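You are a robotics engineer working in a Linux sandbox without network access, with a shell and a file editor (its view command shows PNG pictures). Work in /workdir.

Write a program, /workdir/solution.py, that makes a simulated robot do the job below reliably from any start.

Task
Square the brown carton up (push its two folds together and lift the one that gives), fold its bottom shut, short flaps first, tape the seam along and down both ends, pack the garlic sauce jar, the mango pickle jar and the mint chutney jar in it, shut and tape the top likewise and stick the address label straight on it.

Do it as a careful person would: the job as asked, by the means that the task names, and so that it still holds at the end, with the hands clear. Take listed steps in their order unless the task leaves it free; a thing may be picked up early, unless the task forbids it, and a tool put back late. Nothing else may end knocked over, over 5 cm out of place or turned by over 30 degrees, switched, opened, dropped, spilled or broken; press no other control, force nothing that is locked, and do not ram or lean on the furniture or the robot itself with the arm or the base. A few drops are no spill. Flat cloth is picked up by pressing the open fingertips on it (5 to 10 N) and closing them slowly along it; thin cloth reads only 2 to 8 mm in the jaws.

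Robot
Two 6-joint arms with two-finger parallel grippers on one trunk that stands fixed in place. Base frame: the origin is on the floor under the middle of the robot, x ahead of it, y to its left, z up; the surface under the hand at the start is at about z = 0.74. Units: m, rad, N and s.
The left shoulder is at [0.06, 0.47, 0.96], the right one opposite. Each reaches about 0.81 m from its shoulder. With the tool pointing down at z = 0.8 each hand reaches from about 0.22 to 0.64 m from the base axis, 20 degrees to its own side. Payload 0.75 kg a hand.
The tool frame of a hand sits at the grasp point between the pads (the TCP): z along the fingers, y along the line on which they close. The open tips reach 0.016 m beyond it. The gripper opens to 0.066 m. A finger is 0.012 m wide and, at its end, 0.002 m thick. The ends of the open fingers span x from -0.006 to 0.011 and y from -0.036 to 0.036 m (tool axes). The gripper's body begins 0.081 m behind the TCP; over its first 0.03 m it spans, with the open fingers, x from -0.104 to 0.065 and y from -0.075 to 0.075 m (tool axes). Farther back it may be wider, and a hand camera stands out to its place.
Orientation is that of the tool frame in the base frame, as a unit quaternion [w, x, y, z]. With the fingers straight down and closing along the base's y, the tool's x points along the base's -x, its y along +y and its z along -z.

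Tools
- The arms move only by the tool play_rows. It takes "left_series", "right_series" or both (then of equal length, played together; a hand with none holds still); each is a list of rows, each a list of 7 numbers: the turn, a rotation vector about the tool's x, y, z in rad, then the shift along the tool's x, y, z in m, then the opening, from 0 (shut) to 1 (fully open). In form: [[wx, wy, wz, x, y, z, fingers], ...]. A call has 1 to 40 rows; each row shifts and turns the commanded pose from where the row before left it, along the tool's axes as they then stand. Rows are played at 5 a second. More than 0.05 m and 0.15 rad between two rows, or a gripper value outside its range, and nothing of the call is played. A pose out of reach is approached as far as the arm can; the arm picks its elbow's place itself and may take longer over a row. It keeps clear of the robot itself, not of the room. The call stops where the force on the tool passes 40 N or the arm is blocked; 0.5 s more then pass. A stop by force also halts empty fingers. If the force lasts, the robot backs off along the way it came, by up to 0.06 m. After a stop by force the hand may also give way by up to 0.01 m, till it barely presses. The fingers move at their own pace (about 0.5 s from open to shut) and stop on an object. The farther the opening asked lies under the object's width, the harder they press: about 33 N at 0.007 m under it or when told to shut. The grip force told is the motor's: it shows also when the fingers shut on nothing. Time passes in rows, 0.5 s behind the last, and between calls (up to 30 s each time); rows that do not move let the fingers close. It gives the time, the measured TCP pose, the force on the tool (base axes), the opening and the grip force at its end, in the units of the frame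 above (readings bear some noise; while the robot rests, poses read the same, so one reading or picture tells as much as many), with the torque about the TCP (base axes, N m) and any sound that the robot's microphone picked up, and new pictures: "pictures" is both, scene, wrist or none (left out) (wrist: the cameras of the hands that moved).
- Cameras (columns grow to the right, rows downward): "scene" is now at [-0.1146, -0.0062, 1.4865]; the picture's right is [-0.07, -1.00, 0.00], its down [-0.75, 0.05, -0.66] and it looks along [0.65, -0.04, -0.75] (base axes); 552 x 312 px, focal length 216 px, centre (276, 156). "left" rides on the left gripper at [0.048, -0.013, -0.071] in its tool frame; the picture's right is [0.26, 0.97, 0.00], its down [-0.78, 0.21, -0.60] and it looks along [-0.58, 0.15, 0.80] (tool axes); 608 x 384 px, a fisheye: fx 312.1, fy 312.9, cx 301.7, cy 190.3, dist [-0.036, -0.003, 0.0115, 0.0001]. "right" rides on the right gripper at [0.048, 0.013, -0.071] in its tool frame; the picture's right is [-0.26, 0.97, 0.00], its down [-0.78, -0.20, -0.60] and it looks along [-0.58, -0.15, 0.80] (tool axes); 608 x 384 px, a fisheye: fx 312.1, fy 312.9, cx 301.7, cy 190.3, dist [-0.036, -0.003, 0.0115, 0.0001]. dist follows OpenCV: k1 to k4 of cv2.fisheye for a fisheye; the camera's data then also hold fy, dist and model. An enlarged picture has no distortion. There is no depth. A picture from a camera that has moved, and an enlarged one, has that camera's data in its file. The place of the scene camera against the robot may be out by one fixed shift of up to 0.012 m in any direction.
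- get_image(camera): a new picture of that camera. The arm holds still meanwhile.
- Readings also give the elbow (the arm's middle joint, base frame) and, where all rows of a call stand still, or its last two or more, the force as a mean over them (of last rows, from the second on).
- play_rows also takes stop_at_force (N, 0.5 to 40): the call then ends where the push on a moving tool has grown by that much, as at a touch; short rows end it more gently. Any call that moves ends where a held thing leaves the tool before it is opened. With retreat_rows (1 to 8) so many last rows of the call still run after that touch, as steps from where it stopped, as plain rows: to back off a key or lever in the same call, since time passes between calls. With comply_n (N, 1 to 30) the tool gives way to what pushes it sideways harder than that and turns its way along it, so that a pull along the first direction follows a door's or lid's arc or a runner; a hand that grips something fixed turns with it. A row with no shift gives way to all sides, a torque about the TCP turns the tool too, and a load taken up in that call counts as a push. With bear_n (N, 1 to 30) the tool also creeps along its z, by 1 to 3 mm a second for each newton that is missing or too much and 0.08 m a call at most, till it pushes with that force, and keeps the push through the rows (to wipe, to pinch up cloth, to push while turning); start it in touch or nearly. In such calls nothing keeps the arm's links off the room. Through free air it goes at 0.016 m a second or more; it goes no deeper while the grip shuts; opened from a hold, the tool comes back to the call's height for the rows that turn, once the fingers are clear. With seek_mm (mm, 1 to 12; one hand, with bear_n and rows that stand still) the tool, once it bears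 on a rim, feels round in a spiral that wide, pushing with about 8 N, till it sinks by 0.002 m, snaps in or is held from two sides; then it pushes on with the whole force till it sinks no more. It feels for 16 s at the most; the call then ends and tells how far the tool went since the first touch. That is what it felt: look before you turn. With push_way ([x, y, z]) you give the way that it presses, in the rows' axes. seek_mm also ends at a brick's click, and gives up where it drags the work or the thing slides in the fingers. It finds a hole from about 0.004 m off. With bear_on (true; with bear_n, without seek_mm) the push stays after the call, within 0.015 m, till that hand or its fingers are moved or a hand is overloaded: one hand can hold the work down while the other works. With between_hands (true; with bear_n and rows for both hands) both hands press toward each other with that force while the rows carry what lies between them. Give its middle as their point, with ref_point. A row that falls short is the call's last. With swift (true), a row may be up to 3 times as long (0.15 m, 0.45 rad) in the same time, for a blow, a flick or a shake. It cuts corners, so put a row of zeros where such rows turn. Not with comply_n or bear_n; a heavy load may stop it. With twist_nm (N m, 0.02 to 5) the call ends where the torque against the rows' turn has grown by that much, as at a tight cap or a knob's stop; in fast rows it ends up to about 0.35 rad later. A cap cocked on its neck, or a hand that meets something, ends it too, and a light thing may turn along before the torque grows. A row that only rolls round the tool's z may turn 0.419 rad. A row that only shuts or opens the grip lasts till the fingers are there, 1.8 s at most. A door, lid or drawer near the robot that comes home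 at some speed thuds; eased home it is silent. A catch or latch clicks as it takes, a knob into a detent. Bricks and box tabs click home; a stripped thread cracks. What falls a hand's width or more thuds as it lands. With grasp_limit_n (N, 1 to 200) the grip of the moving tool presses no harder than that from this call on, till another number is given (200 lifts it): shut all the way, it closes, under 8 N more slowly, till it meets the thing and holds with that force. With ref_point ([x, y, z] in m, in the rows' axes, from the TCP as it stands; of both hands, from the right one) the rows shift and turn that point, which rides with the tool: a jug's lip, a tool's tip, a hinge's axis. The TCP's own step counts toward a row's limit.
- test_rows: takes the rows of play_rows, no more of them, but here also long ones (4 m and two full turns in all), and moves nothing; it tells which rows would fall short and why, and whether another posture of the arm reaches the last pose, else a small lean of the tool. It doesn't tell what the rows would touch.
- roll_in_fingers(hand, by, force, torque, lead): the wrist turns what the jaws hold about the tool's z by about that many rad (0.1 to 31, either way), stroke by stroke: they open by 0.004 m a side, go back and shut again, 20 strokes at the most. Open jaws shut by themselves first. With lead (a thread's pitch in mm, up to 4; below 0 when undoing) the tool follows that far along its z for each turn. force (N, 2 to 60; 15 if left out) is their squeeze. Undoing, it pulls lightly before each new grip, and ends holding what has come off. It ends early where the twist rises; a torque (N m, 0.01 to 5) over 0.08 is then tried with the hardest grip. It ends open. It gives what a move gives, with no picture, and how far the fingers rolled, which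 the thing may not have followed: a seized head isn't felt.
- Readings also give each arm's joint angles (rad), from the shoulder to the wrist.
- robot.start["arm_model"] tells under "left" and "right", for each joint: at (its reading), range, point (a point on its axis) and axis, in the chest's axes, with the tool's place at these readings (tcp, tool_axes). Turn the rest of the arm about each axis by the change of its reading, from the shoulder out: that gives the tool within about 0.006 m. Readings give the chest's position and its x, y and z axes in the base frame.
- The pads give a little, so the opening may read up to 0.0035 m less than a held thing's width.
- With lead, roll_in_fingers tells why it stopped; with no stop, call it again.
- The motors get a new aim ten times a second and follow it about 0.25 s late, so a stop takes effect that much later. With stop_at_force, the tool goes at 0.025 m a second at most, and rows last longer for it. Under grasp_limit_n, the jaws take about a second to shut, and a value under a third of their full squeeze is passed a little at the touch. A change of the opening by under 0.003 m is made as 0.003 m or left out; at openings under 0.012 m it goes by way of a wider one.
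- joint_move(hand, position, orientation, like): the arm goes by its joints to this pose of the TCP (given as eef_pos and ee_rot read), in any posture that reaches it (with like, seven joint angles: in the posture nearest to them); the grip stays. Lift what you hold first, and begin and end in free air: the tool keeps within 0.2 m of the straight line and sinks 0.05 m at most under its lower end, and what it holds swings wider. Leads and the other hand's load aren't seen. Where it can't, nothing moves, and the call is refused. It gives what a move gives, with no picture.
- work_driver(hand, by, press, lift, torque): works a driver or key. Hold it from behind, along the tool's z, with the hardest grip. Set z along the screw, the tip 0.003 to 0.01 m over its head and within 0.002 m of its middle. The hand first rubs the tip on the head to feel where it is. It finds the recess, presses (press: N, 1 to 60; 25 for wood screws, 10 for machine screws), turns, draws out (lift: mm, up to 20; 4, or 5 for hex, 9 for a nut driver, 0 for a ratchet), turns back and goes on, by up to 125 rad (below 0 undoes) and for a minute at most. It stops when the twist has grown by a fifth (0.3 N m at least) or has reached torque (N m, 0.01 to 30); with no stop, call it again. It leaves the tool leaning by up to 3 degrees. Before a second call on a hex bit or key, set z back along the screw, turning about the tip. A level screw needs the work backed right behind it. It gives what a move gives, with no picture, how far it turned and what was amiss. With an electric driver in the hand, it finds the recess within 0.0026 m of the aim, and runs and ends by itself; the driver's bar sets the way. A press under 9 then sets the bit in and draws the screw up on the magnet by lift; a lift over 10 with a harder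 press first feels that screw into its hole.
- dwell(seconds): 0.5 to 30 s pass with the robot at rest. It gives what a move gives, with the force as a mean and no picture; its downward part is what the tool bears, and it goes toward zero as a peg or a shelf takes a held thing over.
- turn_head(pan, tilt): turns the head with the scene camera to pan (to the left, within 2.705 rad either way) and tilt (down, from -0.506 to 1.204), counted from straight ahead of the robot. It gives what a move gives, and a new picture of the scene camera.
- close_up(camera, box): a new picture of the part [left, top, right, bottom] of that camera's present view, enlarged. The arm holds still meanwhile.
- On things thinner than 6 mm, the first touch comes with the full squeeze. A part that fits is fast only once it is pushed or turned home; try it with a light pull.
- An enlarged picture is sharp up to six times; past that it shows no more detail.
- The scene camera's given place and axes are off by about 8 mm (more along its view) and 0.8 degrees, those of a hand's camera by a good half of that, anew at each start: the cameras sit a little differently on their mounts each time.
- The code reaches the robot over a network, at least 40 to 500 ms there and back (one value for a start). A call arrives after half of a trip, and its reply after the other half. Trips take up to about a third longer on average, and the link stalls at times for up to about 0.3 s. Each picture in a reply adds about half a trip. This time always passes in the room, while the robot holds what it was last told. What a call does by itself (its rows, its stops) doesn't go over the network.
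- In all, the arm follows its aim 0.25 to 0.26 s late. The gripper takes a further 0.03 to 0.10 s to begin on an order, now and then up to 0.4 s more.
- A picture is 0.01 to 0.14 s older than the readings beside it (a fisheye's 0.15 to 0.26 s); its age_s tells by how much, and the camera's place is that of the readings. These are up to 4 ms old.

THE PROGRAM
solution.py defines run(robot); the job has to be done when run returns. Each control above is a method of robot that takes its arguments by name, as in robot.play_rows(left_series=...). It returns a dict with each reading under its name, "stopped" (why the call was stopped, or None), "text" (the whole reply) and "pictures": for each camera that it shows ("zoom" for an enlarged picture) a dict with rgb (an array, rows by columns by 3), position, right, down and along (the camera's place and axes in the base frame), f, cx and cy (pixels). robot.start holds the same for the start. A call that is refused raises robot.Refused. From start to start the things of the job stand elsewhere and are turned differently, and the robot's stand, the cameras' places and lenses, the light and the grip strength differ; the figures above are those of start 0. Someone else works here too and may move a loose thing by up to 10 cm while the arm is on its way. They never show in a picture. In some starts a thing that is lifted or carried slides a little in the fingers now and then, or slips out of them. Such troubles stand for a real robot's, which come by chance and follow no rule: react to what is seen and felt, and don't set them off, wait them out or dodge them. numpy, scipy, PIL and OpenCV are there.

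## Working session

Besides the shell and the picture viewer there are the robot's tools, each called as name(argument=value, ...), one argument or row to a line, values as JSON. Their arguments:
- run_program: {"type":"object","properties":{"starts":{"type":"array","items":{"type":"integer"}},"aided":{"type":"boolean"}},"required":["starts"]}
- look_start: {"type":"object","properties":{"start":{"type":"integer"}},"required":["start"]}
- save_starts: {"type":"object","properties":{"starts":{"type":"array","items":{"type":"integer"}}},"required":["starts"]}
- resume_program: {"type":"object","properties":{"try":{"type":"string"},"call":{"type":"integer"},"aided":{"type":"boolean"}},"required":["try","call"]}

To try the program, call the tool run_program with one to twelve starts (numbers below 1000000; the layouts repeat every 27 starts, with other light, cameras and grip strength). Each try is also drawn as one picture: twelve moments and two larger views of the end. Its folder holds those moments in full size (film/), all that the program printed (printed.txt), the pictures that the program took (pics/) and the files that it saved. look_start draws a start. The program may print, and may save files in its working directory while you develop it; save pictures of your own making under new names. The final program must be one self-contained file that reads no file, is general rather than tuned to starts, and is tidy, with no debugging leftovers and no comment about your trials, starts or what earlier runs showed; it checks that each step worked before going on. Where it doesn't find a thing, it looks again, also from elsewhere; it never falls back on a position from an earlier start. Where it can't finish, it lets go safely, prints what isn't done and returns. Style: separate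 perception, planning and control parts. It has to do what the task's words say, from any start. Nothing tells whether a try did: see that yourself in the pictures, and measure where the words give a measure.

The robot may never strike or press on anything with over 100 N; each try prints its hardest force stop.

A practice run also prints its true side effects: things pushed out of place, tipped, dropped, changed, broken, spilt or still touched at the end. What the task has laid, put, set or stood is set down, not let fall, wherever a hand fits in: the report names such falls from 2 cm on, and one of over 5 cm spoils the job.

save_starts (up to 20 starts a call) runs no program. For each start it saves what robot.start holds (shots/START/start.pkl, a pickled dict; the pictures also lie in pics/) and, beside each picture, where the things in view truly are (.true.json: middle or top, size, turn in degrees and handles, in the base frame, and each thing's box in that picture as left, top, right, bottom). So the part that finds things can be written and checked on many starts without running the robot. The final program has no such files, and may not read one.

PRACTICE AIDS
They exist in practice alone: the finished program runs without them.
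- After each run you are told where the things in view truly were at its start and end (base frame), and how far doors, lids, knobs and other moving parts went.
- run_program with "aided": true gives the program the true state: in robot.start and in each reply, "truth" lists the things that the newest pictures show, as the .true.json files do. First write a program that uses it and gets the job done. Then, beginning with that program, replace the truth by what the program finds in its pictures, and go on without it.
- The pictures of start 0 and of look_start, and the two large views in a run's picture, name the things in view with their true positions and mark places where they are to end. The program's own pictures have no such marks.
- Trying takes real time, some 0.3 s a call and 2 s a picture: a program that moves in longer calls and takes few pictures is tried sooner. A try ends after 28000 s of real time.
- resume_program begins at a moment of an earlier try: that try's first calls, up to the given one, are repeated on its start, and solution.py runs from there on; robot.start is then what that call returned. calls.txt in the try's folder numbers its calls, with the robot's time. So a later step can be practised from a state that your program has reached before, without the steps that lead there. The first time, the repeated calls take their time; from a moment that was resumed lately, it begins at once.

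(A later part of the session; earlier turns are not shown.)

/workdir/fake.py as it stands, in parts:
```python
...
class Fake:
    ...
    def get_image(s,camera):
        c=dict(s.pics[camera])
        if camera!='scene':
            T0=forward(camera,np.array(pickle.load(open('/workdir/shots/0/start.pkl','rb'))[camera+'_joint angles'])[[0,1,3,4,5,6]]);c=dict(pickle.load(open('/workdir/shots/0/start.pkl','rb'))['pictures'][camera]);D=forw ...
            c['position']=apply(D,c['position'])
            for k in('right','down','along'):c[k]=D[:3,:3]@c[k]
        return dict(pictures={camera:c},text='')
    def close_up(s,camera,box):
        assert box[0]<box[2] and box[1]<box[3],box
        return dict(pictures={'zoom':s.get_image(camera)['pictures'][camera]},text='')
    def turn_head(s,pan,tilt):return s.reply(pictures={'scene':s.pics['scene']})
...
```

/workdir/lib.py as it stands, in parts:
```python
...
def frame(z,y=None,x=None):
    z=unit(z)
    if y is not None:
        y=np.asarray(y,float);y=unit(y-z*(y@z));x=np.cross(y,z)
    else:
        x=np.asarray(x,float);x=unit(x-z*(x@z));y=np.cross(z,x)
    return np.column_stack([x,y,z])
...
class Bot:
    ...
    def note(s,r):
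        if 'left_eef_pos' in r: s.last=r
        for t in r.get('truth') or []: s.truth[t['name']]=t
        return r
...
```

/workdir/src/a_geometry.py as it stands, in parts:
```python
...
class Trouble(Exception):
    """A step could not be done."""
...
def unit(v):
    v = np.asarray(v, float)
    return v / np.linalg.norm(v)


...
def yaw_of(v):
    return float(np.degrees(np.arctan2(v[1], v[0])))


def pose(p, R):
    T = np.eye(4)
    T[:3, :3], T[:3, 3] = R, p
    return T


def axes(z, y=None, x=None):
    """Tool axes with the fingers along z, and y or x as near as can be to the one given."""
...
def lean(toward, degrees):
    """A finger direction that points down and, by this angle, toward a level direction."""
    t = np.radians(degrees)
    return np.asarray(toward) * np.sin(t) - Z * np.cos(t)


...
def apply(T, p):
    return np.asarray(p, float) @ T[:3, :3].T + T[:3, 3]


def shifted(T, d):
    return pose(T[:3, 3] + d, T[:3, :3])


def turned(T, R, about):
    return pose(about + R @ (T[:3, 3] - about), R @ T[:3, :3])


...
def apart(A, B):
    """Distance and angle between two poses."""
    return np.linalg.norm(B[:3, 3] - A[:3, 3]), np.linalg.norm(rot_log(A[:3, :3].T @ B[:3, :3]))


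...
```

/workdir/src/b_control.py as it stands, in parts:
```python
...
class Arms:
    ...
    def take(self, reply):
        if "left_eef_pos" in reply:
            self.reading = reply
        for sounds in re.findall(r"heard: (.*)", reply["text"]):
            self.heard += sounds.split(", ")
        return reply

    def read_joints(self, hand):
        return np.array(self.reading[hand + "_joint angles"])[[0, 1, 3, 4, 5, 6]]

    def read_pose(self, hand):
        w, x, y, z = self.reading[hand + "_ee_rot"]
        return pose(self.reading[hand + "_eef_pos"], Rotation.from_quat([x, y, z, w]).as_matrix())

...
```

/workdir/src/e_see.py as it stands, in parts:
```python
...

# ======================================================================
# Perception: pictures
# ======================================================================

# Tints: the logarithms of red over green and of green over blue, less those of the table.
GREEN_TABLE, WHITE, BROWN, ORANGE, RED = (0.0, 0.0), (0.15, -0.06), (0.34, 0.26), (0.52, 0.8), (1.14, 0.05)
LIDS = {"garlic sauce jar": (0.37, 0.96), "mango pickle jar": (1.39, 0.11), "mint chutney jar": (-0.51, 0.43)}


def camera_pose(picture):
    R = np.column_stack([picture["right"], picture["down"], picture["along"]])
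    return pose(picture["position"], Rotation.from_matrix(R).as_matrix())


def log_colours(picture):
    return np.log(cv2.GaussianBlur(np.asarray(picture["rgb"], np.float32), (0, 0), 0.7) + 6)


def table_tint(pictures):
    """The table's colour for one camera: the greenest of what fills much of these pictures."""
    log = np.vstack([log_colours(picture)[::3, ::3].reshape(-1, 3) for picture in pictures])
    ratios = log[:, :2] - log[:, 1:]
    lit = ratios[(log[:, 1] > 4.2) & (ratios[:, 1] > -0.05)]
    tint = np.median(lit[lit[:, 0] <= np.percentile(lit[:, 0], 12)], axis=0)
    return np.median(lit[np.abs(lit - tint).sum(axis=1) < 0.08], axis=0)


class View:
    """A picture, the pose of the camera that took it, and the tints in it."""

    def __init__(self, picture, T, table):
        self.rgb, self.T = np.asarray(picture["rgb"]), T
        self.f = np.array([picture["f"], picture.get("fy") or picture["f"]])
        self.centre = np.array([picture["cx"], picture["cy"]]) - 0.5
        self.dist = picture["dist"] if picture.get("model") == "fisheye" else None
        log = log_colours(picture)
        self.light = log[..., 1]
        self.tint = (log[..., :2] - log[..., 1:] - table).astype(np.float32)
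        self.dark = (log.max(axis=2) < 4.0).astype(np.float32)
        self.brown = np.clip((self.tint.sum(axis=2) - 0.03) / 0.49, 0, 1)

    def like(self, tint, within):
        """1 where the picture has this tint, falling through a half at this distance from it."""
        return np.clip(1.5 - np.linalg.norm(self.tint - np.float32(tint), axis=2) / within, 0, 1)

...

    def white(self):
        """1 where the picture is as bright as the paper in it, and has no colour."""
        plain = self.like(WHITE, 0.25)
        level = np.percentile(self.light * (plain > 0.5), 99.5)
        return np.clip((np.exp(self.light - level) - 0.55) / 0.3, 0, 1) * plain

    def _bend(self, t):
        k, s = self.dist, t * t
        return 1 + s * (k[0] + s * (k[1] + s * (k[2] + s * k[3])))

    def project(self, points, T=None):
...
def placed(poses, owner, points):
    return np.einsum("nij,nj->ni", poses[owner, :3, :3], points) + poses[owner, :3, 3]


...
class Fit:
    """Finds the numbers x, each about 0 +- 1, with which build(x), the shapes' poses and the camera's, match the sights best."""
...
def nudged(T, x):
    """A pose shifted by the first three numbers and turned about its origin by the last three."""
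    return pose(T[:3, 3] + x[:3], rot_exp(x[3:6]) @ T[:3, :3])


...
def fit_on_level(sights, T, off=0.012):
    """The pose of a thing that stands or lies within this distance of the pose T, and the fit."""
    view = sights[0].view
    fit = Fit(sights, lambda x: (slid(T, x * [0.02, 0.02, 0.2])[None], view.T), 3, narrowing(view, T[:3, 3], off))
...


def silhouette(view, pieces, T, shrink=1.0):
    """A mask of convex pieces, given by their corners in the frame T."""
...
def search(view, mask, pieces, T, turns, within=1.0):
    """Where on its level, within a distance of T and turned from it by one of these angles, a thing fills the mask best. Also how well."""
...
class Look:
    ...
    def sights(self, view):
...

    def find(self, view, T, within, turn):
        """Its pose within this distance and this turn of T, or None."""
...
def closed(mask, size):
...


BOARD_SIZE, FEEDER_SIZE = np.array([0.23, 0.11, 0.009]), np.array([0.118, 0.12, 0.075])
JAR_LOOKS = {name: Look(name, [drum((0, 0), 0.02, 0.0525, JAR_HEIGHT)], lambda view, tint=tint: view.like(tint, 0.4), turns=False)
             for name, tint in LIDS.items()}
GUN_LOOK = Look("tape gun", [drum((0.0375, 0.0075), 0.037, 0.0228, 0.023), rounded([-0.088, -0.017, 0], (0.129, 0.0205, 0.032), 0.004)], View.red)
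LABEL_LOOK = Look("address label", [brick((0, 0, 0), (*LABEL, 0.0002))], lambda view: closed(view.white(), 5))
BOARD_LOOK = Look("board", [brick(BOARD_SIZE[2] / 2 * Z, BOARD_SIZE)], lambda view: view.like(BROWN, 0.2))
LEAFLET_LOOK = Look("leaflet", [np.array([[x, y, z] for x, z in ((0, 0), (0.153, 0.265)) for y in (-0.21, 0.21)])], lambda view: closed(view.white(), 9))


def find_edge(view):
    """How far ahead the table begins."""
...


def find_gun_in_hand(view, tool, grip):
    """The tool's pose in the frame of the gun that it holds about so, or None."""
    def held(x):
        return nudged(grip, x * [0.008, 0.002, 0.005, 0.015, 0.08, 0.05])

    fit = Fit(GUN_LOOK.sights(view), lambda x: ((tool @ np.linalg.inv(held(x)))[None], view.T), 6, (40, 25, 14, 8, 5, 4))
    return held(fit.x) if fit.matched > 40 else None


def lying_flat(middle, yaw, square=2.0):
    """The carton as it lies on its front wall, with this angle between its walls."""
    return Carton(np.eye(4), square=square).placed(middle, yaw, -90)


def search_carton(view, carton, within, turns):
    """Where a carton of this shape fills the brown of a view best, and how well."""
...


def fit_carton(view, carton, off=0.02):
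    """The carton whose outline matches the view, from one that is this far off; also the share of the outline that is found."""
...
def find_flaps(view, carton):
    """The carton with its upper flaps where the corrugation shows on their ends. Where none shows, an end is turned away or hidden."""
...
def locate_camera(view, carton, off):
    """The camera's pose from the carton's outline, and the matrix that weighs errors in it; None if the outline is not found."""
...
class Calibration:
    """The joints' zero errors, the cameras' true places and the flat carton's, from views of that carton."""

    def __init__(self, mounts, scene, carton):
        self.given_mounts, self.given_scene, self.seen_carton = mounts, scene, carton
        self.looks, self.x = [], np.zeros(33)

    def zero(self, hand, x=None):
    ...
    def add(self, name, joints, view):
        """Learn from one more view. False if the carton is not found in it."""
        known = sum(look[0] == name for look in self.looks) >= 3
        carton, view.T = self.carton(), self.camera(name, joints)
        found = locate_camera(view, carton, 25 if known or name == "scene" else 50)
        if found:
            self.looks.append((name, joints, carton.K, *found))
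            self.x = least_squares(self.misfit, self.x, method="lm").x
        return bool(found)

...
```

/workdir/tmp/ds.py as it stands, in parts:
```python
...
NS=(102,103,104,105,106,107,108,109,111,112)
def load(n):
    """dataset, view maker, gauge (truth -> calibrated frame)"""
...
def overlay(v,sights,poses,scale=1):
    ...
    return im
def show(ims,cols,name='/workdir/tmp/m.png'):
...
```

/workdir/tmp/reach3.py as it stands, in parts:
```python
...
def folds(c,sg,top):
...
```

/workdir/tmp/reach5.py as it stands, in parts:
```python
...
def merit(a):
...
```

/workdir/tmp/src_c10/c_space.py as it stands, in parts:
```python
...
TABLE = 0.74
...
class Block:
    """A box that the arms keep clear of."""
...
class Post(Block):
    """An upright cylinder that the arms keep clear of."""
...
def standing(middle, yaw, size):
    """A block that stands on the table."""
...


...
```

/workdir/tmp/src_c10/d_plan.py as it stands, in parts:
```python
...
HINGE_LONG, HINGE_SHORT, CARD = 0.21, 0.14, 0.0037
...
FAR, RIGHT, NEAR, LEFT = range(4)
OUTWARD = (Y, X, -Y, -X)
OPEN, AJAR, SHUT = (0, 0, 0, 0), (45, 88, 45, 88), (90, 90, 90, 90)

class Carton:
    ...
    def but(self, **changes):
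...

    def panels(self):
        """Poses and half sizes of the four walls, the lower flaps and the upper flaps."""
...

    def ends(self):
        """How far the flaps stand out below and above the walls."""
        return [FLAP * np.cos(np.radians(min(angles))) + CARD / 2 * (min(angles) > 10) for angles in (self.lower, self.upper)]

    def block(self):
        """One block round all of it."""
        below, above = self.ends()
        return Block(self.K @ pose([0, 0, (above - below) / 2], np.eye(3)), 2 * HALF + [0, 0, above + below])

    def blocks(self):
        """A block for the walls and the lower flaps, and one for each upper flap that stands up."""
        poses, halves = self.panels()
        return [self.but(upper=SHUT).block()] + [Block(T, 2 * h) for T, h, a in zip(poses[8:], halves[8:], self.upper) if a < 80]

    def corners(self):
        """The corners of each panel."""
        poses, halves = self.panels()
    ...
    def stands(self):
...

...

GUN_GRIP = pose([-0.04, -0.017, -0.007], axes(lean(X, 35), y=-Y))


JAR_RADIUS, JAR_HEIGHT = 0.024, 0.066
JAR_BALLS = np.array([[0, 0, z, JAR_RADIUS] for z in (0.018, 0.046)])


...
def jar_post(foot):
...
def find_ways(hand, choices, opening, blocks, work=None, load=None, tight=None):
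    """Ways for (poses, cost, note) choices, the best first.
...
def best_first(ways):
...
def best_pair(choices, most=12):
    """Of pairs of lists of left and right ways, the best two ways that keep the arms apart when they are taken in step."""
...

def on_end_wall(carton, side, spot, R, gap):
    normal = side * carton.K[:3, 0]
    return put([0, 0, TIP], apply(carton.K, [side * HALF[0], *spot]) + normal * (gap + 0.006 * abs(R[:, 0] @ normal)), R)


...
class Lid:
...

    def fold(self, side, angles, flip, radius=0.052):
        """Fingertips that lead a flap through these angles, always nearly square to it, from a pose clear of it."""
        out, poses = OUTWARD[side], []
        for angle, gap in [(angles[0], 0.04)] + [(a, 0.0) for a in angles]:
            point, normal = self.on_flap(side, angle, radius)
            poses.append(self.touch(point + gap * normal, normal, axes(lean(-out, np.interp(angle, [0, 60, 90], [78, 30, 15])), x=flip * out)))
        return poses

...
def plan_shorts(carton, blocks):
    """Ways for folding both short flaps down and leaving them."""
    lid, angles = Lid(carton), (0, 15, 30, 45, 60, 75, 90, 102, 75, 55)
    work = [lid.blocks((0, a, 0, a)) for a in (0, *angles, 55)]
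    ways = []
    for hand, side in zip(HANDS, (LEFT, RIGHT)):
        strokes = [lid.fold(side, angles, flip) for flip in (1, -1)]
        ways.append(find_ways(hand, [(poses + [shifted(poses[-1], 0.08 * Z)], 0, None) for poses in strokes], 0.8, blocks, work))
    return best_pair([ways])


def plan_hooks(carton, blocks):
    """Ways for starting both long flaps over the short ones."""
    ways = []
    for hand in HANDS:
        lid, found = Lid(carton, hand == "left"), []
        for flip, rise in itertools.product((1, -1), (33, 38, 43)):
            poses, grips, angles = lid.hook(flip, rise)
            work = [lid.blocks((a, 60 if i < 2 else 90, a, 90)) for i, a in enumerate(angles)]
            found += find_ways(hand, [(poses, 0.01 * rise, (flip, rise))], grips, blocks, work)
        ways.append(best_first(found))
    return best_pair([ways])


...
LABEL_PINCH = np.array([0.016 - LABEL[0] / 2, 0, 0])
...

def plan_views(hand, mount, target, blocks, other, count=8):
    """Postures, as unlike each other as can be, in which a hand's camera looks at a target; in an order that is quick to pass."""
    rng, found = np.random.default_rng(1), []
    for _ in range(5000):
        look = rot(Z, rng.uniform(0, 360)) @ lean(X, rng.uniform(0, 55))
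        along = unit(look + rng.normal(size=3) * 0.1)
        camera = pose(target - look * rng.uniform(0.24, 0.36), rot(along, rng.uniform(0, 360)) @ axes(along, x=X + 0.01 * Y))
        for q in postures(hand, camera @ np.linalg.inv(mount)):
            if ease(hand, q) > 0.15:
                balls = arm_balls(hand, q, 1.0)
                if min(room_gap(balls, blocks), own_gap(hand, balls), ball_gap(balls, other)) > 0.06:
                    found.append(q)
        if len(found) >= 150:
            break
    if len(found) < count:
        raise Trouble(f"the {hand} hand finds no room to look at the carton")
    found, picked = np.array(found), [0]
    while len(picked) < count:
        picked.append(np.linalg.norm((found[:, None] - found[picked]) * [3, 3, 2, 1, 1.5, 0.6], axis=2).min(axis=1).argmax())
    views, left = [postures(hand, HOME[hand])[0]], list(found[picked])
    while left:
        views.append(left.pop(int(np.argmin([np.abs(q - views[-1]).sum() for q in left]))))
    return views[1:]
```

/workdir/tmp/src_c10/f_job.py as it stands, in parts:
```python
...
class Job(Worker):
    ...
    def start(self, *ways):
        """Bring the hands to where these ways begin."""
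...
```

```bash
cd /workdir && python3 - <<'E'
def sub(f,a,b):
    s=open(f).read();assert s.count(a)==1,(f,a,s.count(a));open(f,'w').write(s.replace(a,b))
def cut(f,a,b,new):
    s=open(f).read();i=s.index(a);j=s.index(b,i) if b else len(s);open(f,'w').write(s[:i]+new+s[j:])
f='src/d_plan.py'
cut(f,'    def ends(self):','    def blocks(self):','''    def block(self):
        """One block round all of it."""
        corners = self.but(K=np.eye(4)).corners().reshape(-1, 3)
        low, high = corners.min(axis=0), corners.max(axis=0)
        return Block(self.K @ pose((low + high) / 2, np.eye(3)), high - low)

    def room(self, blocks):
        """How far it is from these blocks."""
        block = self.block()
        return min(float(b.distance(apply(block.T, SKIN * block.half)).min()) for b in blocks)

''')
sub(f,'''OPEN, AJAR, SHUT =''','''SKIN = np.array([p for p in itertools.product(*(np.linspace(-1, 1, n) for n in (13, 7, 9))) if np.abs(p).max() == 1])
OPEN, AJAR, SHUT =''')
sub(f,'''def on_end_wall(''','''class Tube:
    """Hand poses for squaring the lying carton up. Its frame lies on the table at the left fold, with x toward the right one."""

    TIPS = {"left": np.array([-0.006, 0, TIP]), "right": np.array([0, -JAW / 2, TIP])}
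    # The angle between the walls and the squeeze, as the right fold is lifted till the carton gives.
    LIFT = ((3.5, 0.01), (5, 0.018), (6.5, 0.026), (8.7, 0.033), (11, 0.04), (15, 0.046), (20, 0.048), (26, 0.046), (32, 0.04))
    # The angle, the lower wall's rise, the squeeze, the lowest hinge's share of a shift to the right and its lift: past square and back.
    BEND = ((45, 6, 0.014, 0, 0.004), (70, 22, 0.006, 0.25, 0.01), (95, 30, 0.005, 0.6, 0.01), (123, 36, 0.008, 0.9, 0.01), (137, 38, 0.008, 0.9, 0.01))
    EASE = ((125, 30, 0.008, 0.9, 0.01), (110, 15, 0.005, 1, 0.002), (104, 6, 0.003, 1, 0), (98, 4, 0.003, 1, 0), (92, 4, 0.003, 1, 0),
            (86, 3, 0.003, 1, 0), (80, 3, 0.003, 1, 0), (72, 3, 0.003, 1, 0))

    def __init__(self, carton, aside, shift):
        fold = apply(carton.panels()[0][FAR], [-HINGE_LONG / 2, 0, aside])
        self.T, self.shift, self.slack = pose([fold[0], fold[1], TABLE], rot(Z, carton.yaw())), shift, np.zeros(3)

    def left(self, point, slant=12):
        return self.T @ put(self.TIPS["left"], point, axes(lean(X, slant), x=-X))

    def right(self, point, slant=25):
        return self.T @ put(self.TIPS["right"], point, axes(lean(-X, slant), y=-X))

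    @staticmethod
    def right_fold(square, rise=0.0):
        """Where the right fold is from the lowest hinge."""
        return HINGE_SHORT * rot(Y, rise - square) @ X + CARD * Z

    def align(self, left_tip, right_tip, square):
        """Take over where the fingertips are felt to be when they touch the folds."""
        self.T = pose(left_tip, rot(Z, yaw_of(right_tip - left_tip)))
        self.slack = apply(np.linalg.inv(self.T), right_tip) - HINGE_LONG * X - self.right_fold(square)

    def hands(self, square, rise, squeeze, share=0.0, lift=0.0):
        """The poses of both hands as they squeeze the folds together."""
        hinge = np.array([HINGE_LONG + share * self.shift, 0, lift])
        a, c = hinge - HINGE_LONG * rot(Y, rise) @ X, hinge + self.right_fold(square, rise)
        c = c + (squeeze - self.slack[0]) * unit(a - c) + self.slack[2] * Z
        return self.left(a, np.clip(square - rise - 36, 12, 88)), self.right(c, max(25, rise + 19))

    def beside(self, height):
        """The poses of both hands outside the folds of the flat carton."""
        return self.left([-0.012, 0, height]), self.right([HINGE_LONG + HINGE_SHORT + 0.012, 0, height])

    def leave(self):
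        left, right = self.hands(*self.EASE[-1])
        u = self.T[:3, 0]
        return [(shifted(left, -0.02 * u + 0.005 * Z), shifted(right, 0.03 * u + 0.03 * Z)), (shifted(left, -0.03 * u + 0.16 * Z), shifted(right, 0.06 * u + 0.1 * Z))]


def plan_squaring(carton, blocks):
    """The ways of both hands for squaring the carton up; their note is the tube."""
    pairs = []
    for aside, shift in itertools.product((0.0, -0.018, 0.018, -0.032, 0.032), (0.08, 0.05, 0.11)):
        tube = Tube(carton, aside, shift)
        keys = [tube.hands(*key) for key in ((11, 0, 0.02),) + tube.BEND + tube.EASE[:3] + tube.EASE[-1:]]
        poses = zip(*[tube.beside(0.17), tube.beside(0.004)] + keys + tube.leave())
        cost = 4 * abs(aside) + 3 * abs(shift - 0.08)
        pairs.append([find_ways(hand, [(list(p), cost, tube)], opening, blocks) for hand, p, opening in zip(HANDS, poses, (0.4, 1.0))])
        if all(ways and ways[0].merit > 0.6 for ways in pairs[-1]):
            break
    return best_pair(pairs)


def plan_sliding(path, blocks):
    """Ways for sliding the flat carton along under the open fingertips of one hand."""
    ways = []
    for hand in HANDS:
        choices = []
        for turn in range(0, 360, 45):
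            poses = [put([0, 0, TIP], c.middle() + 0.005 * Z, rot(Z, c.yaw() + turn) @ axes(-Z, x=X)) for c in path]
            choices.append(([shifted(poses[0], 0.06 * Z)] + poses + [shifted(poses[-1], 0.06 * Z)], 0.0, turn))
        ways += find_ways(hand, choices, 1.0, blocks)
    return best_first(ways)


def on_end_wall(''')
sub(f,'''    def fold(self, side, angles, flip, radius=0.052):''','''    def fold(self, side, angles, flip, last, radius=0.052):''')
sub(f,'[78, 30, 15]','[78, 30, last]')
sub(f,'''        strokes = [lid.fold(side, angles, flip) for flip in (1, -1)]
        ways.append(find_ways(hand, [(poses + [shifted(poses[-1], 0.08 * Z)], 0, None) for poses in strokes], 0.8, blocks, work))''',
'''        strokes = {note: lid.fold(side, angles, *note) for note in itertools.product((1, -1), (15, 24))}
        choices = [(poses + [shifted(poses[-1], 0.08 * Z)], 0.02 * (note[1] - 15), note) for note, poses in strokes.items()]
        ways.append(find_ways(hand, choices, 0.8, blocks, work))''')
sub(f,'[(poses, 0.01 * rise, (flip, rise))]','[(poses, 0.01 * (rise - 33), (flip, rise))]')
sub(f,'''def plan_views(''','''# ======================================================================
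# Planning: where to put the carton
# ======================================================================

def merit_of(*plans):
    """The least merit among the ways that these plans give; -1 if one of them gives none."""
    least = 1.0
    for plan in plans:
        try:
            least = min(least, min((way.merit for way in plan()), default=-1.0))
        except Trouble:
            least = -1.0
        if least < 0:
            break
    return least


def places_round(carton, wish, roll, blocks, edge, overhang):
    """Resting states of the carton round a wished place (x, y, yaw), each with its cost; those with room, the cheapest first."""
    found, shape = [], carton.placed((0, 0), 0, roll)
    for turn in (0, -7, 7, -14, 14):
        state = shape.but(K=turned(shape.K, rot(Z, wish[2] + turn), np.zeros(3)))
        block = state.block()
        skin = apply(block.T, SKIN * block.half)
        skin = skin[skin[:, 2] < TABLE + 0.02]
        for dx, dy in itertools.product(np.arange(-0.045, 0.091, 0.015), np.arange(-0.09, 0.076, 0.015)):
            middle = np.array([wish[0] + dx, wish[1] + dy, 0])
            if skin[:, 0].min() + middle[0] > edge - overhang:
                room = min(b.distance(skin + middle).min() for b in blocks)
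                if room > 0.01:
                    found.append((2 * np.hypot(dx, dy) + 0.005 * abs(turn) + 5 * max(0.025 - room, 0), state.but(K=shifted(state.K, middle))))
    return sorted(found, key=lambda place: place[0])


def best_place(places, merit, enough, most=14):
    """The first of these places that has enough merit, else the best of those tried. Places next to poor ones are passed over."""
    tried = []
    for cost, carton in places:
        if any(value < enough - 0.15 and apart(carton.K, other.K)[0] < 0.02 and apart(carton.K, other.K)[1] < 0.15 for value, _, other in tried):
            continue
        tried.append((merit(carton), cost, carton))
        best = max(tried, key=lambda t: t[0] - t[1] - (t[0] <= 0))
        if tried[-1][0] >= enough or len(tried) >= (most if best[0] > 0 else 3 * most):
            break
    if not tried or best[0] <= 0:
        raise Trouble("there is no place for the carton where the hands can work on it")
    return best[2]


def plan_views(''')

f='src/e_see.py'
cut(f,'BOARD_SIZE, FEEDER_SIZE','JAR_LOOKS','')
cut(f,'BOARD_LOOK =','LEAFLET_LOOK','')
cut(f,'def find_gun_in_hand','def lying_flat','''class GripGauge:
    """Tells how the gun lies in the hand, by comparing the hand camera's views with one from when that was known."""

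    REACHES = (40, 25, 14, 8, 5, 4)

    def __init__(self, view, mount, grip):
        fit = Fit(GUN_LOOK.sights(view), lambda x: (np.linalg.inv(grip)[None], nudged(mount, x * np.repeat([0.004, 0.02], 3))), 6, self.REACHES)
        self.camera, self.grip = view.T if fit.matched > 40 else mount, grip

    def read(self, view):
        """The tool's pose in the gun's frame."""
        spread = [0.005, 0.001, 0.001, 0.003, 0.01, 0.04]
        fit = Fit(GUN_LOOK.sights(view), lambda x: (np.linalg.inv(nudged(self.grip, x * spread))[None], self.camera), 6, self.REACHES)
        return np.linalg.inv(fit.poses[0]) if fit.matched > 40 else self.grip


''')
sub(f,'''    def __init__(self, mounts, scene, carton):
        self.given_mounts, self.given_scene, self.seen_carton = mounts, scene, carton
        self.looks, self.x = [], np.zeros(33)
''','''    def __init__(self, mounts, scene, carton=None):
        self.given_mounts, self.given_scene, self.seen_carton = mounts, scene, carton
        self.looks, self.x = [], np.zeros(33)
''')
sub(f,'''        carton, view.T = self.carton(), self.camera(name, joints)
        found = locate_camera(view, carton, 25 if known or name == "scene" else 50)
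        if found:
            self.looks.append((name, joints, carton.K, *found))
''','''        carton, back = self.carton(), np.linalg.inv(view.T) @ self.camera(name, joints)
        found = locate_camera(view, carton, 25 if known or name == "scene" else 50)
        if found:
            self.looks.append((name, joints, carton.K, found[0] @ back, found[1]))
''')
E
cat > src/f_table.py <<'E'
from e_see import *

# ======================================================================
# Perception: the cameras and the table
# ======================================================================

class Eyes:
    """Takes pictures, and gives them as views from where the cameras truly are."""

    def __init__(self, robot, arms):
        self.robot, self.arms = robot, arms
        mounts = {h: np.linalg.inv(arms.read_pose(h)) @ camera_pose(robot.start["pictures"][h]) for h in HANDS}
        pictures = {"scene": arms.take(robot.turn_head(pan=-0.1, tilt=0.9))["pictures"]["scene"]}
        self.calibration = Calibration(mounts, camera_pose(pictures["scene"]))
        pictures.update({h: self._picture(h) for h in HANDS})
        self.lens = {name: View(picture, None, 0.0) for name, picture in pictures.items()}
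        pictures["scene"] = self._picture("scene", *WHOLE_TABLE)
        self.tint = {name: table_tint([picture]) for name, picture in pictures.items()}

    def joints(self, name):
        return None if name == "scene" else self.arms.read_joints(name)

    def place(self, name):
        return self.calibration.camera(name, self.joints(name))

    def _picture(self, name, point=None, half=None):
        if point is None or name != "scene":
            return self.arms.take(self.robot.get_image(camera=name))["pictures"][name]
        lens, T = self.lens[name], self.place(name)
        size = np.array(lens.rgb.shape[1::-1])
        reach = np.minimum(half * lens.f[0] / np.linalg.norm(point - T[:3, 3]) * size / size[0], size / 2)
        centre = np.clip(lens.project(point, T), reach, size - reach)
        box = np.clip(np.r_[centre - reach, centre + reach], 0, np.r_[size, size])
        return self.arms.take(self.robot.close_up(camera=name, box=box.tolist()))["pictures"]["zoom"]

    def look(self, name, point=None, half=None):
        """A view through a camera; through the scene camera, of this much to either side of a point."""
        picture = self._picture(name, point, half)
        given = self.calibration.given_scene if name == "scene" else camera_pose(picture)
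        return View(picture, self.place(name) @ np.linalg.inv(given) @ camera_pose(picture), self.tint[name])


WHOLE_TABLE = (np.array([0.48, -0.08, 0.76]), 0.85)
BOARD_SIZE, LABEL_HEIGHT = np.array([0.23, 0.11, 0.009]), 0.075
UNSEEN = [standing([0.7, 0], 0, [1.0, 2.4, 0.11]), standing([0.9, -0.1], 0, [0.6, 0.9, 0.28])]
CLUTTER = [standing([0.7, 0.8], 0, [0.5, 0.7, 0.04]), standing([0.7, -1.0], 0, [1.0, 0.7, 0.05]), standing([1.0, 0], 0, [0.44, 2.4, 0.14])]


class Table:
    """Where the things on the table were last seen."""

    def __init__(self, eyes):
        self.eyes = eyes
        self.edge = self.carton = self.gun = self.label = self.board = self.leaflet = None
        self.jars = {}
        self.in_hand = set()

    # ---- as obstacles

    def jar_posts(self, but=()):
        return [jar_post(foot) for name, foot in self.jars.items() if name not in but and name not in self.in_hand]

    def blocks(self, but=()):
        """Blocks round all things but the carton, those named and those in the hands."""
        blocks = CLUTTER + self.jar_posts(but) + [Block(self.board @ pose(BOARD_SIZE[2] / 2 * Z, np.eye(3)), BOARD_SIZE)]
        blocks.append(Block(self.leaflet @ pose([0.0965, 0, 0.121], rot(Y, 30)), [0.046, 0.42, 0.306]))
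        feeder = apply(self.label, [0.033 if "label" in but else 0.021, 0, 0])
        blocks.append(standing(feeder, yaw_of(self.label[:3, 0]), [0.118 if "label" in but else 0.142, 0.12, LABEL_HEIGHT - 0.004 * ("label" in but)]))
        if "tape gun" not in but and "tape gun" not in self.in_hand:
            blocks += gun_blocks(self.gun)
        return blocks

    # ---- finding things

    def locate(self, look, T, within, turn):
        """The pose of a thing that was within this distance and turn of T. If it is not seen there, look wider, and from the hands."""
        for camera, reach in (("scene", within), ("scene", within + 0.15), ("left", within + 0.15), ("right", within + 0.15)):
            U = look.find(self.eyes.look(camera, T[:3, 3], max(1.9 * (look.size + reach), 0.2)), T, reach, turn)
            if U is not None and camera == "scene" and reach > 0.05:
                closer = look.find(self.eyes.look(camera, U[:3, 3], max(1.6 * look.size, 0.2)), U, 0.03, 7)
                U = U if closer is None else closer
            if U is not None:
                return U
        raise Trouble(f"the {look.name} is not to be seen")

    def survey(self):
        """Find everything, knowing only which part of the table each thing is kept on."""
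        view = self.eyes.look("scene", *WHOLE_TABLE)
        self.edge = find_edge(view)

        def anywhere(look, middle, within, turn):
            T = pose(middle, np.eye(3))
            U = look.find(view, T, within, turn)
            return self.locate(look, T, within, turn) if U is None else self.locate(look, U, 0.03, 7)

        self.leaflet = anywhere(LEAFLET_LOOK, [0.7, -0.1, TABLE], 0.25, 35)
        self.gun = anywhere(GUN_LOOK, [0.47, -0.44, GUN_HEIGHT], 0.22, 56)
        self.label = anywhere(LABEL_LOOK, [0.54, 0.23, TABLE + LABEL_HEIGHT], 0.22, 56)
        self.jars = {name: anywhere(look, [0.38, 0.24, TABLE + BOARD_SIZE[2]], 0.25, 0)[:3, 3] for name, look in JAR_LOOKS.items()}
        feet = np.array(list(self.jars.values()))
        row = np.linalg.svd(feet - feet.mean(axis=0))[2][0]
        self.board = pose([*feet.mean(axis=0)[:2], TABLE], rot(Z, yaw_of(row)))
        self.carton = lying_flat([0.45, -0.1], -90)
        self.find_carton(0.3, 60)

    def ground(self, point):
        """The spot under a point where a jar would stand."""
        on_board = (np.abs(apply(np.linalg.inv(self.board), point)[:2]) < BOARD_SIZE[:2] / 2).all()
        return np.array([point[0], point[1], TABLE + BOARD_SIZE[2] * on_board])

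    def find_jar(self, name, hand=None):
        """Find a jar again, through a hand's camera if that sees it. Gives how far it was from where it was thought to be."""
        old = self.jars[name]
        look, T = JAR_LOOKS[name], pose(old, np.eye(3))
        U = look.find(self.eyes.look(hand), T, 0.05, 0) if hand else None
        U = self.locate(look, T, 0.03, 0) if U is None else U
        if self.ground(U[:3, 3])[2] != old[2]:
            U = self.locate(look, pose(self.ground(U[:3, 3]), np.eye(3)), 0.03, 0)
        self.jars[name] = U[:3, 3]
        return float(np.linalg.norm(self.jars[name] - old))

    def find_gun(self, hand=None):
        old = self.gun
        U = GUN_LOOK.find(self.eyes.look(hand), old, 0.04, 7) if hand else None
        self.gun = self.locate(GUN_LOOK, old, 0.03, 35) if U is None else U
        return float(np.linalg.norm(apply(self.gun, GUN_GRIP[:3, 3]) - apply(old, GUN_GRIP[:3, 3])))

    def find_label(self, hand=None):
        old = self.label
        U = LABEL_LOOK.find(self.eyes.look(hand), old, 0.03, 7) if hand else None
        self.label = self.locate(LABEL_LOOK, old, 0.03, 35) if U is None else U
        return float(np.linalg.norm(apply(self.label, LABEL_PINCH) - apply(old, LABEL_PINCH)))

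    def find_carton(self, within=0.05, turn=28, others=()):
        """Find the carton again: as it is thought to be or in one of some other states, within this distance and turn of those."""
        states = [self.carton, *others]
        for camera, reach, swing in (("scene", within, turn), ("scene", within + 0.15, 90), ("left", 0.2, 90), ("right", 0.2, 90)):
            half = 1.25 * float(np.linalg.norm(self.carton.block().half))
            view = self.eyes.look(camera, self.carton.middle(), half + 1.8 * max(reach - 0.05, 0))
            found = [search_carton(view, state, reach, np.linspace(-swing, swing, 2 * (swing // 7) + 1)) for state in states]
            found = [c for c, score in sorted(found, key=lambda f: -f[1])[:3] if score > 0.4]
            if found and camera == "scene" and reach > 0.05:
                view = self.eyes.look(camera, found[0].middle(), half)
            carton, share = max((match_carton(view, c) for c in found), key=lambda f: f[1], default=(None, 0.0))
            if share > 0.5:
                self.carton = carton
                return
        raise Trouble("the carton is not to be seen as it should be")

    def carton_is_still(self):
        """Whether what the hands leave to be seen of the carton is where it was."""
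        half = 1.25 * float(np.linalg.norm(self.carton.block().half))
        carton, share = fit_carton(self.eyes.look("scene", self.carton.middle(), half), self.carton, 0.008)
        distance, angle = apart(carton.K, self.carton.K)
        return share > 0.25 and distance < 0.01 and angle < 0.1
E
python3 - <<'E'
def sub(f,a,b):
    s=open(f).read();assert s.count(a)==1,(f,a,s.count(a));open(f,'w').write(s.replace(a,b))
f='/workdir/src/d_plan.py'
sub(f,'''

GUN_GRIP = pose([-0.04, -0.017, -0.007], axes(lean(X, 35), y=-Y))


JAR_RADIUS''','''GUN_GRIP, GUN_HEIGHT = pose([-0.04, -0.017, -0.007], axes(lean(X, 35), y=-Y)), TABLE + 0.029


def gun_blocks(gun):
    """Blocks round the roll, the handle and the nose of the gun as it lies."""
    yaw = yaw_of(gun[:3, 0])
    return [Post(apply(gun, [0.035, 0.008, TABLE - GUN_HEIGHT]), 0.056, 0.052), standing(apply(gun, [-0.088, -0.017, 0]), yaw, [0.13, 0.022, 0.046]),
            standing(apply(gun, [0.115, -0.04, 0]), yaw, [0.08, 0.045, 0.058])]


JAR_RADIUS''')
f='/workdir/src/e_see.py'
sub(f,'''

# ======================================================================
# Perception: calibration''','''

def match_carton(view, carton):
    """The carton that matches a view, with its upper flaps if it stands, and the share of its outline that is found."""
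    carton, share = fit_carton(view, carton)
    return fit_carton(view, find_flaps(view, carton), 0.008) if carton.stands() else (carton, share)


# ======================================================================
# Perception: calibration''')
E
cat > tmp/s1.py <<'E'
from ds import *
from f_table import *
import time
class FakeEyes:
    def __init__(s,d,view):s.d=d;s.view=view
    def look(s,name,point=None,half=None):
        if half>0.6:return s.view('over')
        vs=[s.view(k) for k in('carton','jars','label','gun','leaflet')]
        return min(vs,key=lambda v:np.linalg.norm(v.project(point)-[276,156])/v.f[0])
T={}
for n in NS:
    t0=time.time();d,view,G,cal=load(n);t=d['truth'];tab=Table(FakeEyes(d,view))
    try:tab.survey()
    except Trouble as e:print(n,e);continue
    e=lambda P,k,dz=0:((P-apply(G,np.array(t[k]['centre'])+dz*Z))*1e3).round() if k in t else '-'
    ye=lambda U,k,off:round((yaw_of(U[:3,0])-t[k]['yaw']-off-yaw_of(G[:3,0])+90)%180-90,1) if k in t else '-'
    print(n,'edge %.3f'%tab.edge,'gun',e(tab.gun[:3,3],'red tape gun'),ye(tab.gun,'red tape gun',0),'label',e(tab.label[:3,3],'address label'),ye(tab.label,'address label',90),'jars',*[e(p,k,-0.033)[:2] for k,p in tab.jars.items()],'board',ye(tab.board,'preserves board',0),'leaf',e(apply(tab.leaflet,[0.076,0,0.132]),'carton leaflet'),ye(tab.leaflet,'carton leaflet',90),'carton',((tab.carton.K-cal.carton().K)[:2,3]*1e3).round(),'%.1f %.1f'%(tab.carton.yaw()-cal.carton().yaw(),tab.carton.square),'%.1fs'%(time.time()-t0))
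    tab.eyes=None;T[n]=tab
pickle.dump(T,open('tabs.pkl','wb'))
E
cd tmp && python3 s1.py
```

```text
102 the leaflet is not to be seen
103 the leaflet is not to be seen
104 the leaflet is not to be seen
105 the leaflet is not to be seen
106 edge 0.266 gun [-0.  1. -0.] -0.1 label [ 0. -1.  0.] -0.1 jars [-1. -2.] [-1. -1.] [-1. -1.] board -0.1 leaf [-15.  -8.  -1.] 0.1 carton [ 0. -0.] 0.0 1.8 2.0s
107 the leaflet is not to be seen
108 the leaflet is not to be seen
109 the leaflet is not to be seen
111 the leaflet is not to be seen
112 the leaflet is not to be seen
```

```bash
cd /workdir/tmp && cat > s2.py <<'E'
from ds import *
from f_table import *
ims=[]
for n in (102,103,104,106,109,111):
    d,view,G,cal=load(n);t=d['truth'];v=view('over');L=LEAFLET_LOOK;m=L.mask(v)
    U,s=search(v,m,L.pieces,pose([0.7,-0.1,TABLE],np.eye(3)),range(-35,36,7),0.25);S=L.sights(v);U2,f=fit_on_level(S,U)
    print(n,t.get('carton leaflet',{}).get('centre'),t.get('carton leaflet',{}).get('yaw'),U[:3,3],yaw_of(U[:3,0]),'%.2f'%s,U2[:3,3],'%.2f'%f.share)
    im=overlay(v,S,U2[None]);ims+=[im[:200,100:480],np.repeat((m*255).astype(np.uint8)[:200,100:480,None],3,2)]
show(ims,4)
E
python3 s2.py
```

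```text
102 [0.733, -0.148, 0.873] -90.0 [ 0.7607 -0.3235  0.74  ] -7.0 0.47 [ 0.7672 -0.3529  0.74  ] 0.17
103 [0.743, -0.148, 0.873] -94.0 [ 0.7689 -0.2626  0.74  ] 13.999999999999998 0.43 [ 0.7636 -0.2407  0.74  ] 0.17
104 [0.739, 0.027, 0.873] -90.0 [0.6503 0.0487 0.74  ] 0.0 0.43 [0.6393 0.0489 0.74  ] 0.27
106 [0.785, -0.106, 0.873] -73.0 [ 0.6917 -0.1213  0.74  ] 13.999999999999998 0.51 [ 0.6925 -0.1294  0.74  ] 0.53
109 [0.785, -0.185, 0.873] -92.0 [ 0.8014 -0.2951  0.74  ] 0.0 0.48 [ 0.8061 -0.2843  0.74  ] 0.20
111 [0.741, 0.007, 0.873] -88.0 [ 0.7904 -0.1799  0.74  ] 0.0 0.43 [ 0.795  -0.1826  0.74  ] 0.15
```

View /workdir/tmp/m.png

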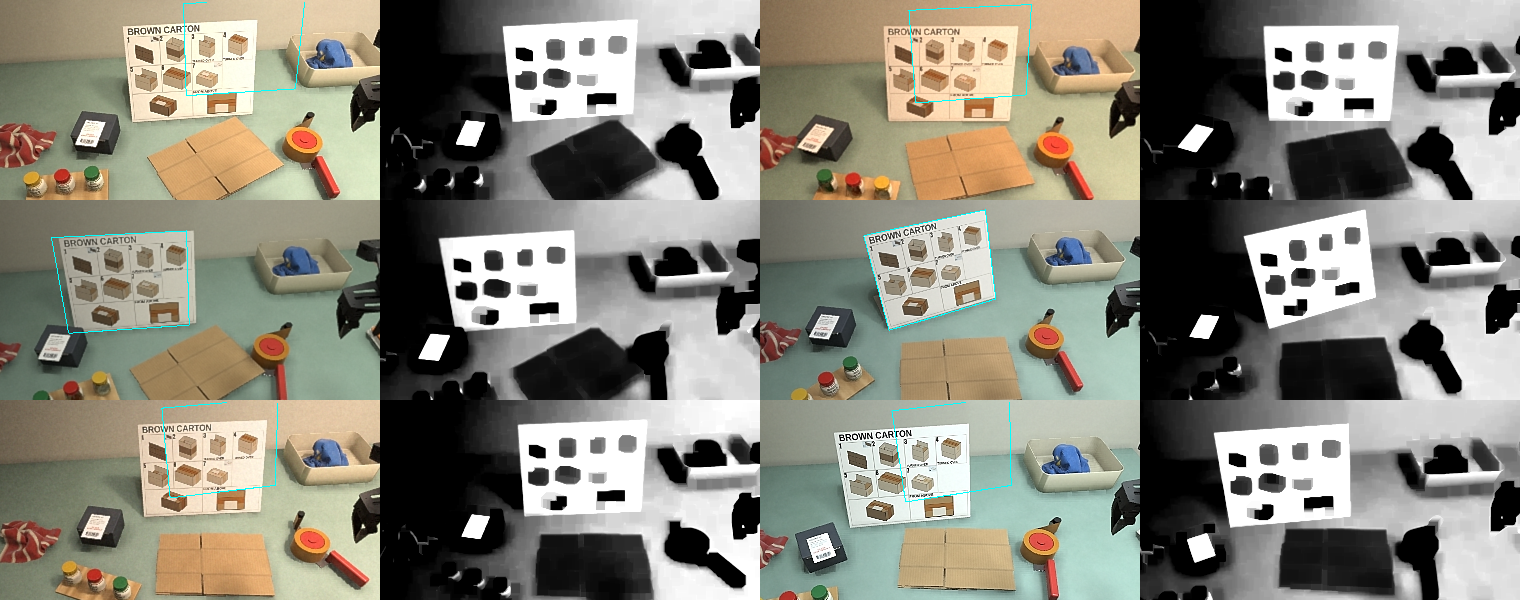

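```bash
cd /workdir/tmp && cat > s3.py <<'E'
from ds import *
from f_table import *
for n in NS:
    d,view,G,cal=load(n);t=d['truth'];v=view('over')
    if 'carton leaflet' not in t:continue
    c=t['carton leaflet'];U=G@pose(c['centre'],rot(Z,c['yaw']+90))@pose([-0.0765-0.015,0,-0.133],np.eye(3))
    m=silhouette(v,LEAFLET_LOOK.pieces,U);inner=cv2.erode(m,np.ones((7,7),np.uint8))>0;rim=(cv2.dilate(m,np.ones((25,25),np.uint8))-cv2.dilate(m,np.ones((11,11),np.uint8)))>0
    top=np.zeros_like(rim);top[:int(np.where(m)[0].min()+25)]=1
    li=np.percentile(v.light[inner],80);w=inner&(v.light>li-0.08)
    level=np.percentile(v.light*(v.like(WHITE,0.25)>0.5),99.5)
    lab=silhouette(v,LABEL_LOOK.pieces,G@pose(t['address label']['centre'],rot(Z,t['address label']['yaw']+90)))>0;l2=np.percentile(v.light[lab],80)
    print(n,'paper %.2f'%np.exp(li-level),np.median(v.tint[w],0).round(2),'label %.2f'%np.exp(l2-level),np.median(v.tint[lab&(v.light>l2-0.1)],0).round(2),'wall',np.exp(np.percentile(v.light[rim&top],[50,95])-level).round(2),np.median(v.tint[rim&top],0).round(2),'table',np.exp(np.percentile(v.light[rim&~top],[50,95])-level).round(2),np.median(v.tint[rim&~top],0).round(2))
E
python3 s3.py
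```

```text
102 paper 0.99 [ 0.07 -0.07] label 0.98 [ 0.07 -0.12] wall [0.73 0.8 ] [0.15 0.  ] table [0.74 0.83] [ 0. -0.]
103 paper 0.97 [ 0.08 -0.06] label 0.95 [ 0.09 -0.09] wall [0.7  0.78] [0.15 0.01] table [0.72 0.8 ] [ 0. -0.]
104 paper 0.96 [ 0.16 -0.04] label 1.04 [ 0.14 -0.08] wall [0.68 0.76] [0.16 0.01] table [0.7  0.79] [ 0. -0.]
105 paper 0.98 [ 0.13 -0.05] label 0.99 [ 0.12 -0.08] wall [0.7  0.77] [0.15 0.01] table [0.69 0.79] [0. 0.]
106 paper 0.97 [ 0.16 -0.04] label 0.96 [ 0.15 -0.06] wall [0.66 0.75] [0.16 0.01] table [0.71 0.79] [ 0. -0.]
107 paper 0.98 [ 0.14 -0.05] label 0.97 [ 0.13 -0.07] wall [0.7  0.79] [0.16 0.  ] table [0.74 0.81] [ 0. -0.]
108 paper 0.97 [ 0.14 -0.05] label 0.98 [ 0.12 -0.09] wall [0.7  0.82] [0.15 0.01] table [0.75 0.83] [ 0. -0.]
109 paper 0.97 [ 0.1  -0.07] label 0.97 [ 0.1  -0.09] wall [0.71 0.81] [0.15 0.01] table [0.74 0.83] [ 0. -0.]
111 paper 0.98 [ 0.16 -0.05] label 0.99 [ 0.19 -0.06] wall [0.7  0.78] [0.16 0.01] table [0.7 0.8] [0.   0.01]
112 paper 0.97 [ 0.1  -0.06] label 1.00 [ 0.07 -0.11] wall [0.71 0.79] [0.15 0.01] table [0.72 0.81] [0. 0.]
```

```bash
cd /workdir && cat > tmp/ed.py <<'E'
def sub(f,a,b):
    f='/workdir/src/'+f;s=open(f).read();assert s.count(a)==1,(f,a,s.count(a));open(f,'w').write(s.replace(a,b))
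def cut(f,a,b,new):
    f='/workdir/src/'+f;s=open(f).read();assert s.count(a)==1,(f,a,s.count(a));i=s.index(a);j=s.index(b,i) if b else len(s);open(f,'w').write(s[:i]+new+s[j:])
E
cd tmp && python3 - <<'E'
from ed import *
cut('e_see.py','    def white(self):','    def _bend','''    def white(self, share=0.7):
        """1 where the picture has no colour and is as bright as the paper in it, falling through a half at this share of that."""
        plain = self.like(WHITE, 0.25)
        paper = np.percentile(self.light * (plain > 0.5), 99.5)
        return np.clip(0.5 + (np.exp(self.light - paper) - share) / (1 - share), 0, 1) * plain

''')
sub('e_see.py','lambda view: closed(view.white(), 9))','\n                    lambda view: closed(view.white(0.86), int(view.f[0] * 0.065)))')
sub('e_see.py','for y in (-0.21, 0.21)])], \n','for y in (-0.21, 0.21)])],\n')
E
python3 s1.py
```

```text
102 edge 0.222 gun [ 2. -0.  0.] 0.5 label [-1. -1.  0.] 0.7 jars [-2. -2.] [-2. -2.] [-1. -2.] board 0.2 leaf [-17.  -2.  -1.] 0.3 carton [ 0. -0.] 0.0 1.9 2.0s
103 edge 0.218 gun [4. 0. 0.] 1.1 label [-4. -2.  0.] 1.0 jars [-3. -3.] [-3. -3.] [-4. -4.] board 0.8 leaf [-14.   1.  -1.] 0.3 carton [ 0. -0.] 0.0 1.8 1.8s
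104 edge 0.212 gun [ 4.  1. -0.] 0.9 label [-4. -0. -0.] 0.4 jars [-4. -0.] [-4. -2.] [-4. -2.] board 0.4 leaf [-23.   2.  -1.] 1.1 carton [0. 0.] 0.0 1.9 2.4s
105 edge 0.222 gun [3. 1. 0.] 1.0 label [-2. -1.  0.] 0.9 jars [-2. -3.] [-1. -2.] [-2. -2.] board -0.1 leaf [-12.  -1.  -1.] -0.2 carton [ 0. -0.] 0.0 1.9 1.6s
106 edge 0.266 gun [-0.  1. -0.] -0.1 label [ 0. -1.  0.] -0.1 jars [-1. -2.] [-1. -1.] [-1. -1.] board -0.1 leaf [-15. -10.  -1.] -0.2 carton [ 0. -0.] 0.0 1.8 1.7s
107 edge 0.218 gun [1. 1. 0.] 0.7 label [ 1. -0.  0.] 0.5 jars [-0.  0.] [-0.  1.] [-0.  1.] board 0.2 leaf [-16.  -6.  -1.] -0.1 carton [ 0. -0.] 0.1 1.8 1.7s
108 edge 0.264 gun [-3.  1. -0.] -0.1 label [ 1. -2. -0.] -0.3 jars [ 1. -2.] [ 0. -1.] [ 0. -1.] board -0.2 leaf [-19.  -0.  -1.] 0.8 carton [ 0. -0.] 0.0 1.9 1.9s
109 edge 0.260 gun [ 2.  1. -0.] 0.3 label [-1. -1.  0.] 0.2 jars [-3. -3.] [-2. -2.] [-1. -2.] board 0.1 leaf [-17.  -1.  -1.] -0.1 carton [ 0. -0.] 0.0 1.8 2.0s
111 edge 0.220 gun [-1.  2.  0.] -0.0 label [ 1. -1. -0.] -0.2 jars [ 1. -1.] [1. 0.] [0. 0.] board -0.5 leaf [-13.  -5.  -1.] -0.1 carton [ 0. -0.] 0.0 1.9 1.8s
112 edge 0.212 gun [2. 1. 0.] 0.9 label [-3. -3.  0.] 0.7 jars [-3. -3.] [-3. -3.] [-4. -4.] board 0.4 leaf [-23.   3.  -1.] 1.4 carton [0. 0.] -0.0 1.9 1.9s
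```

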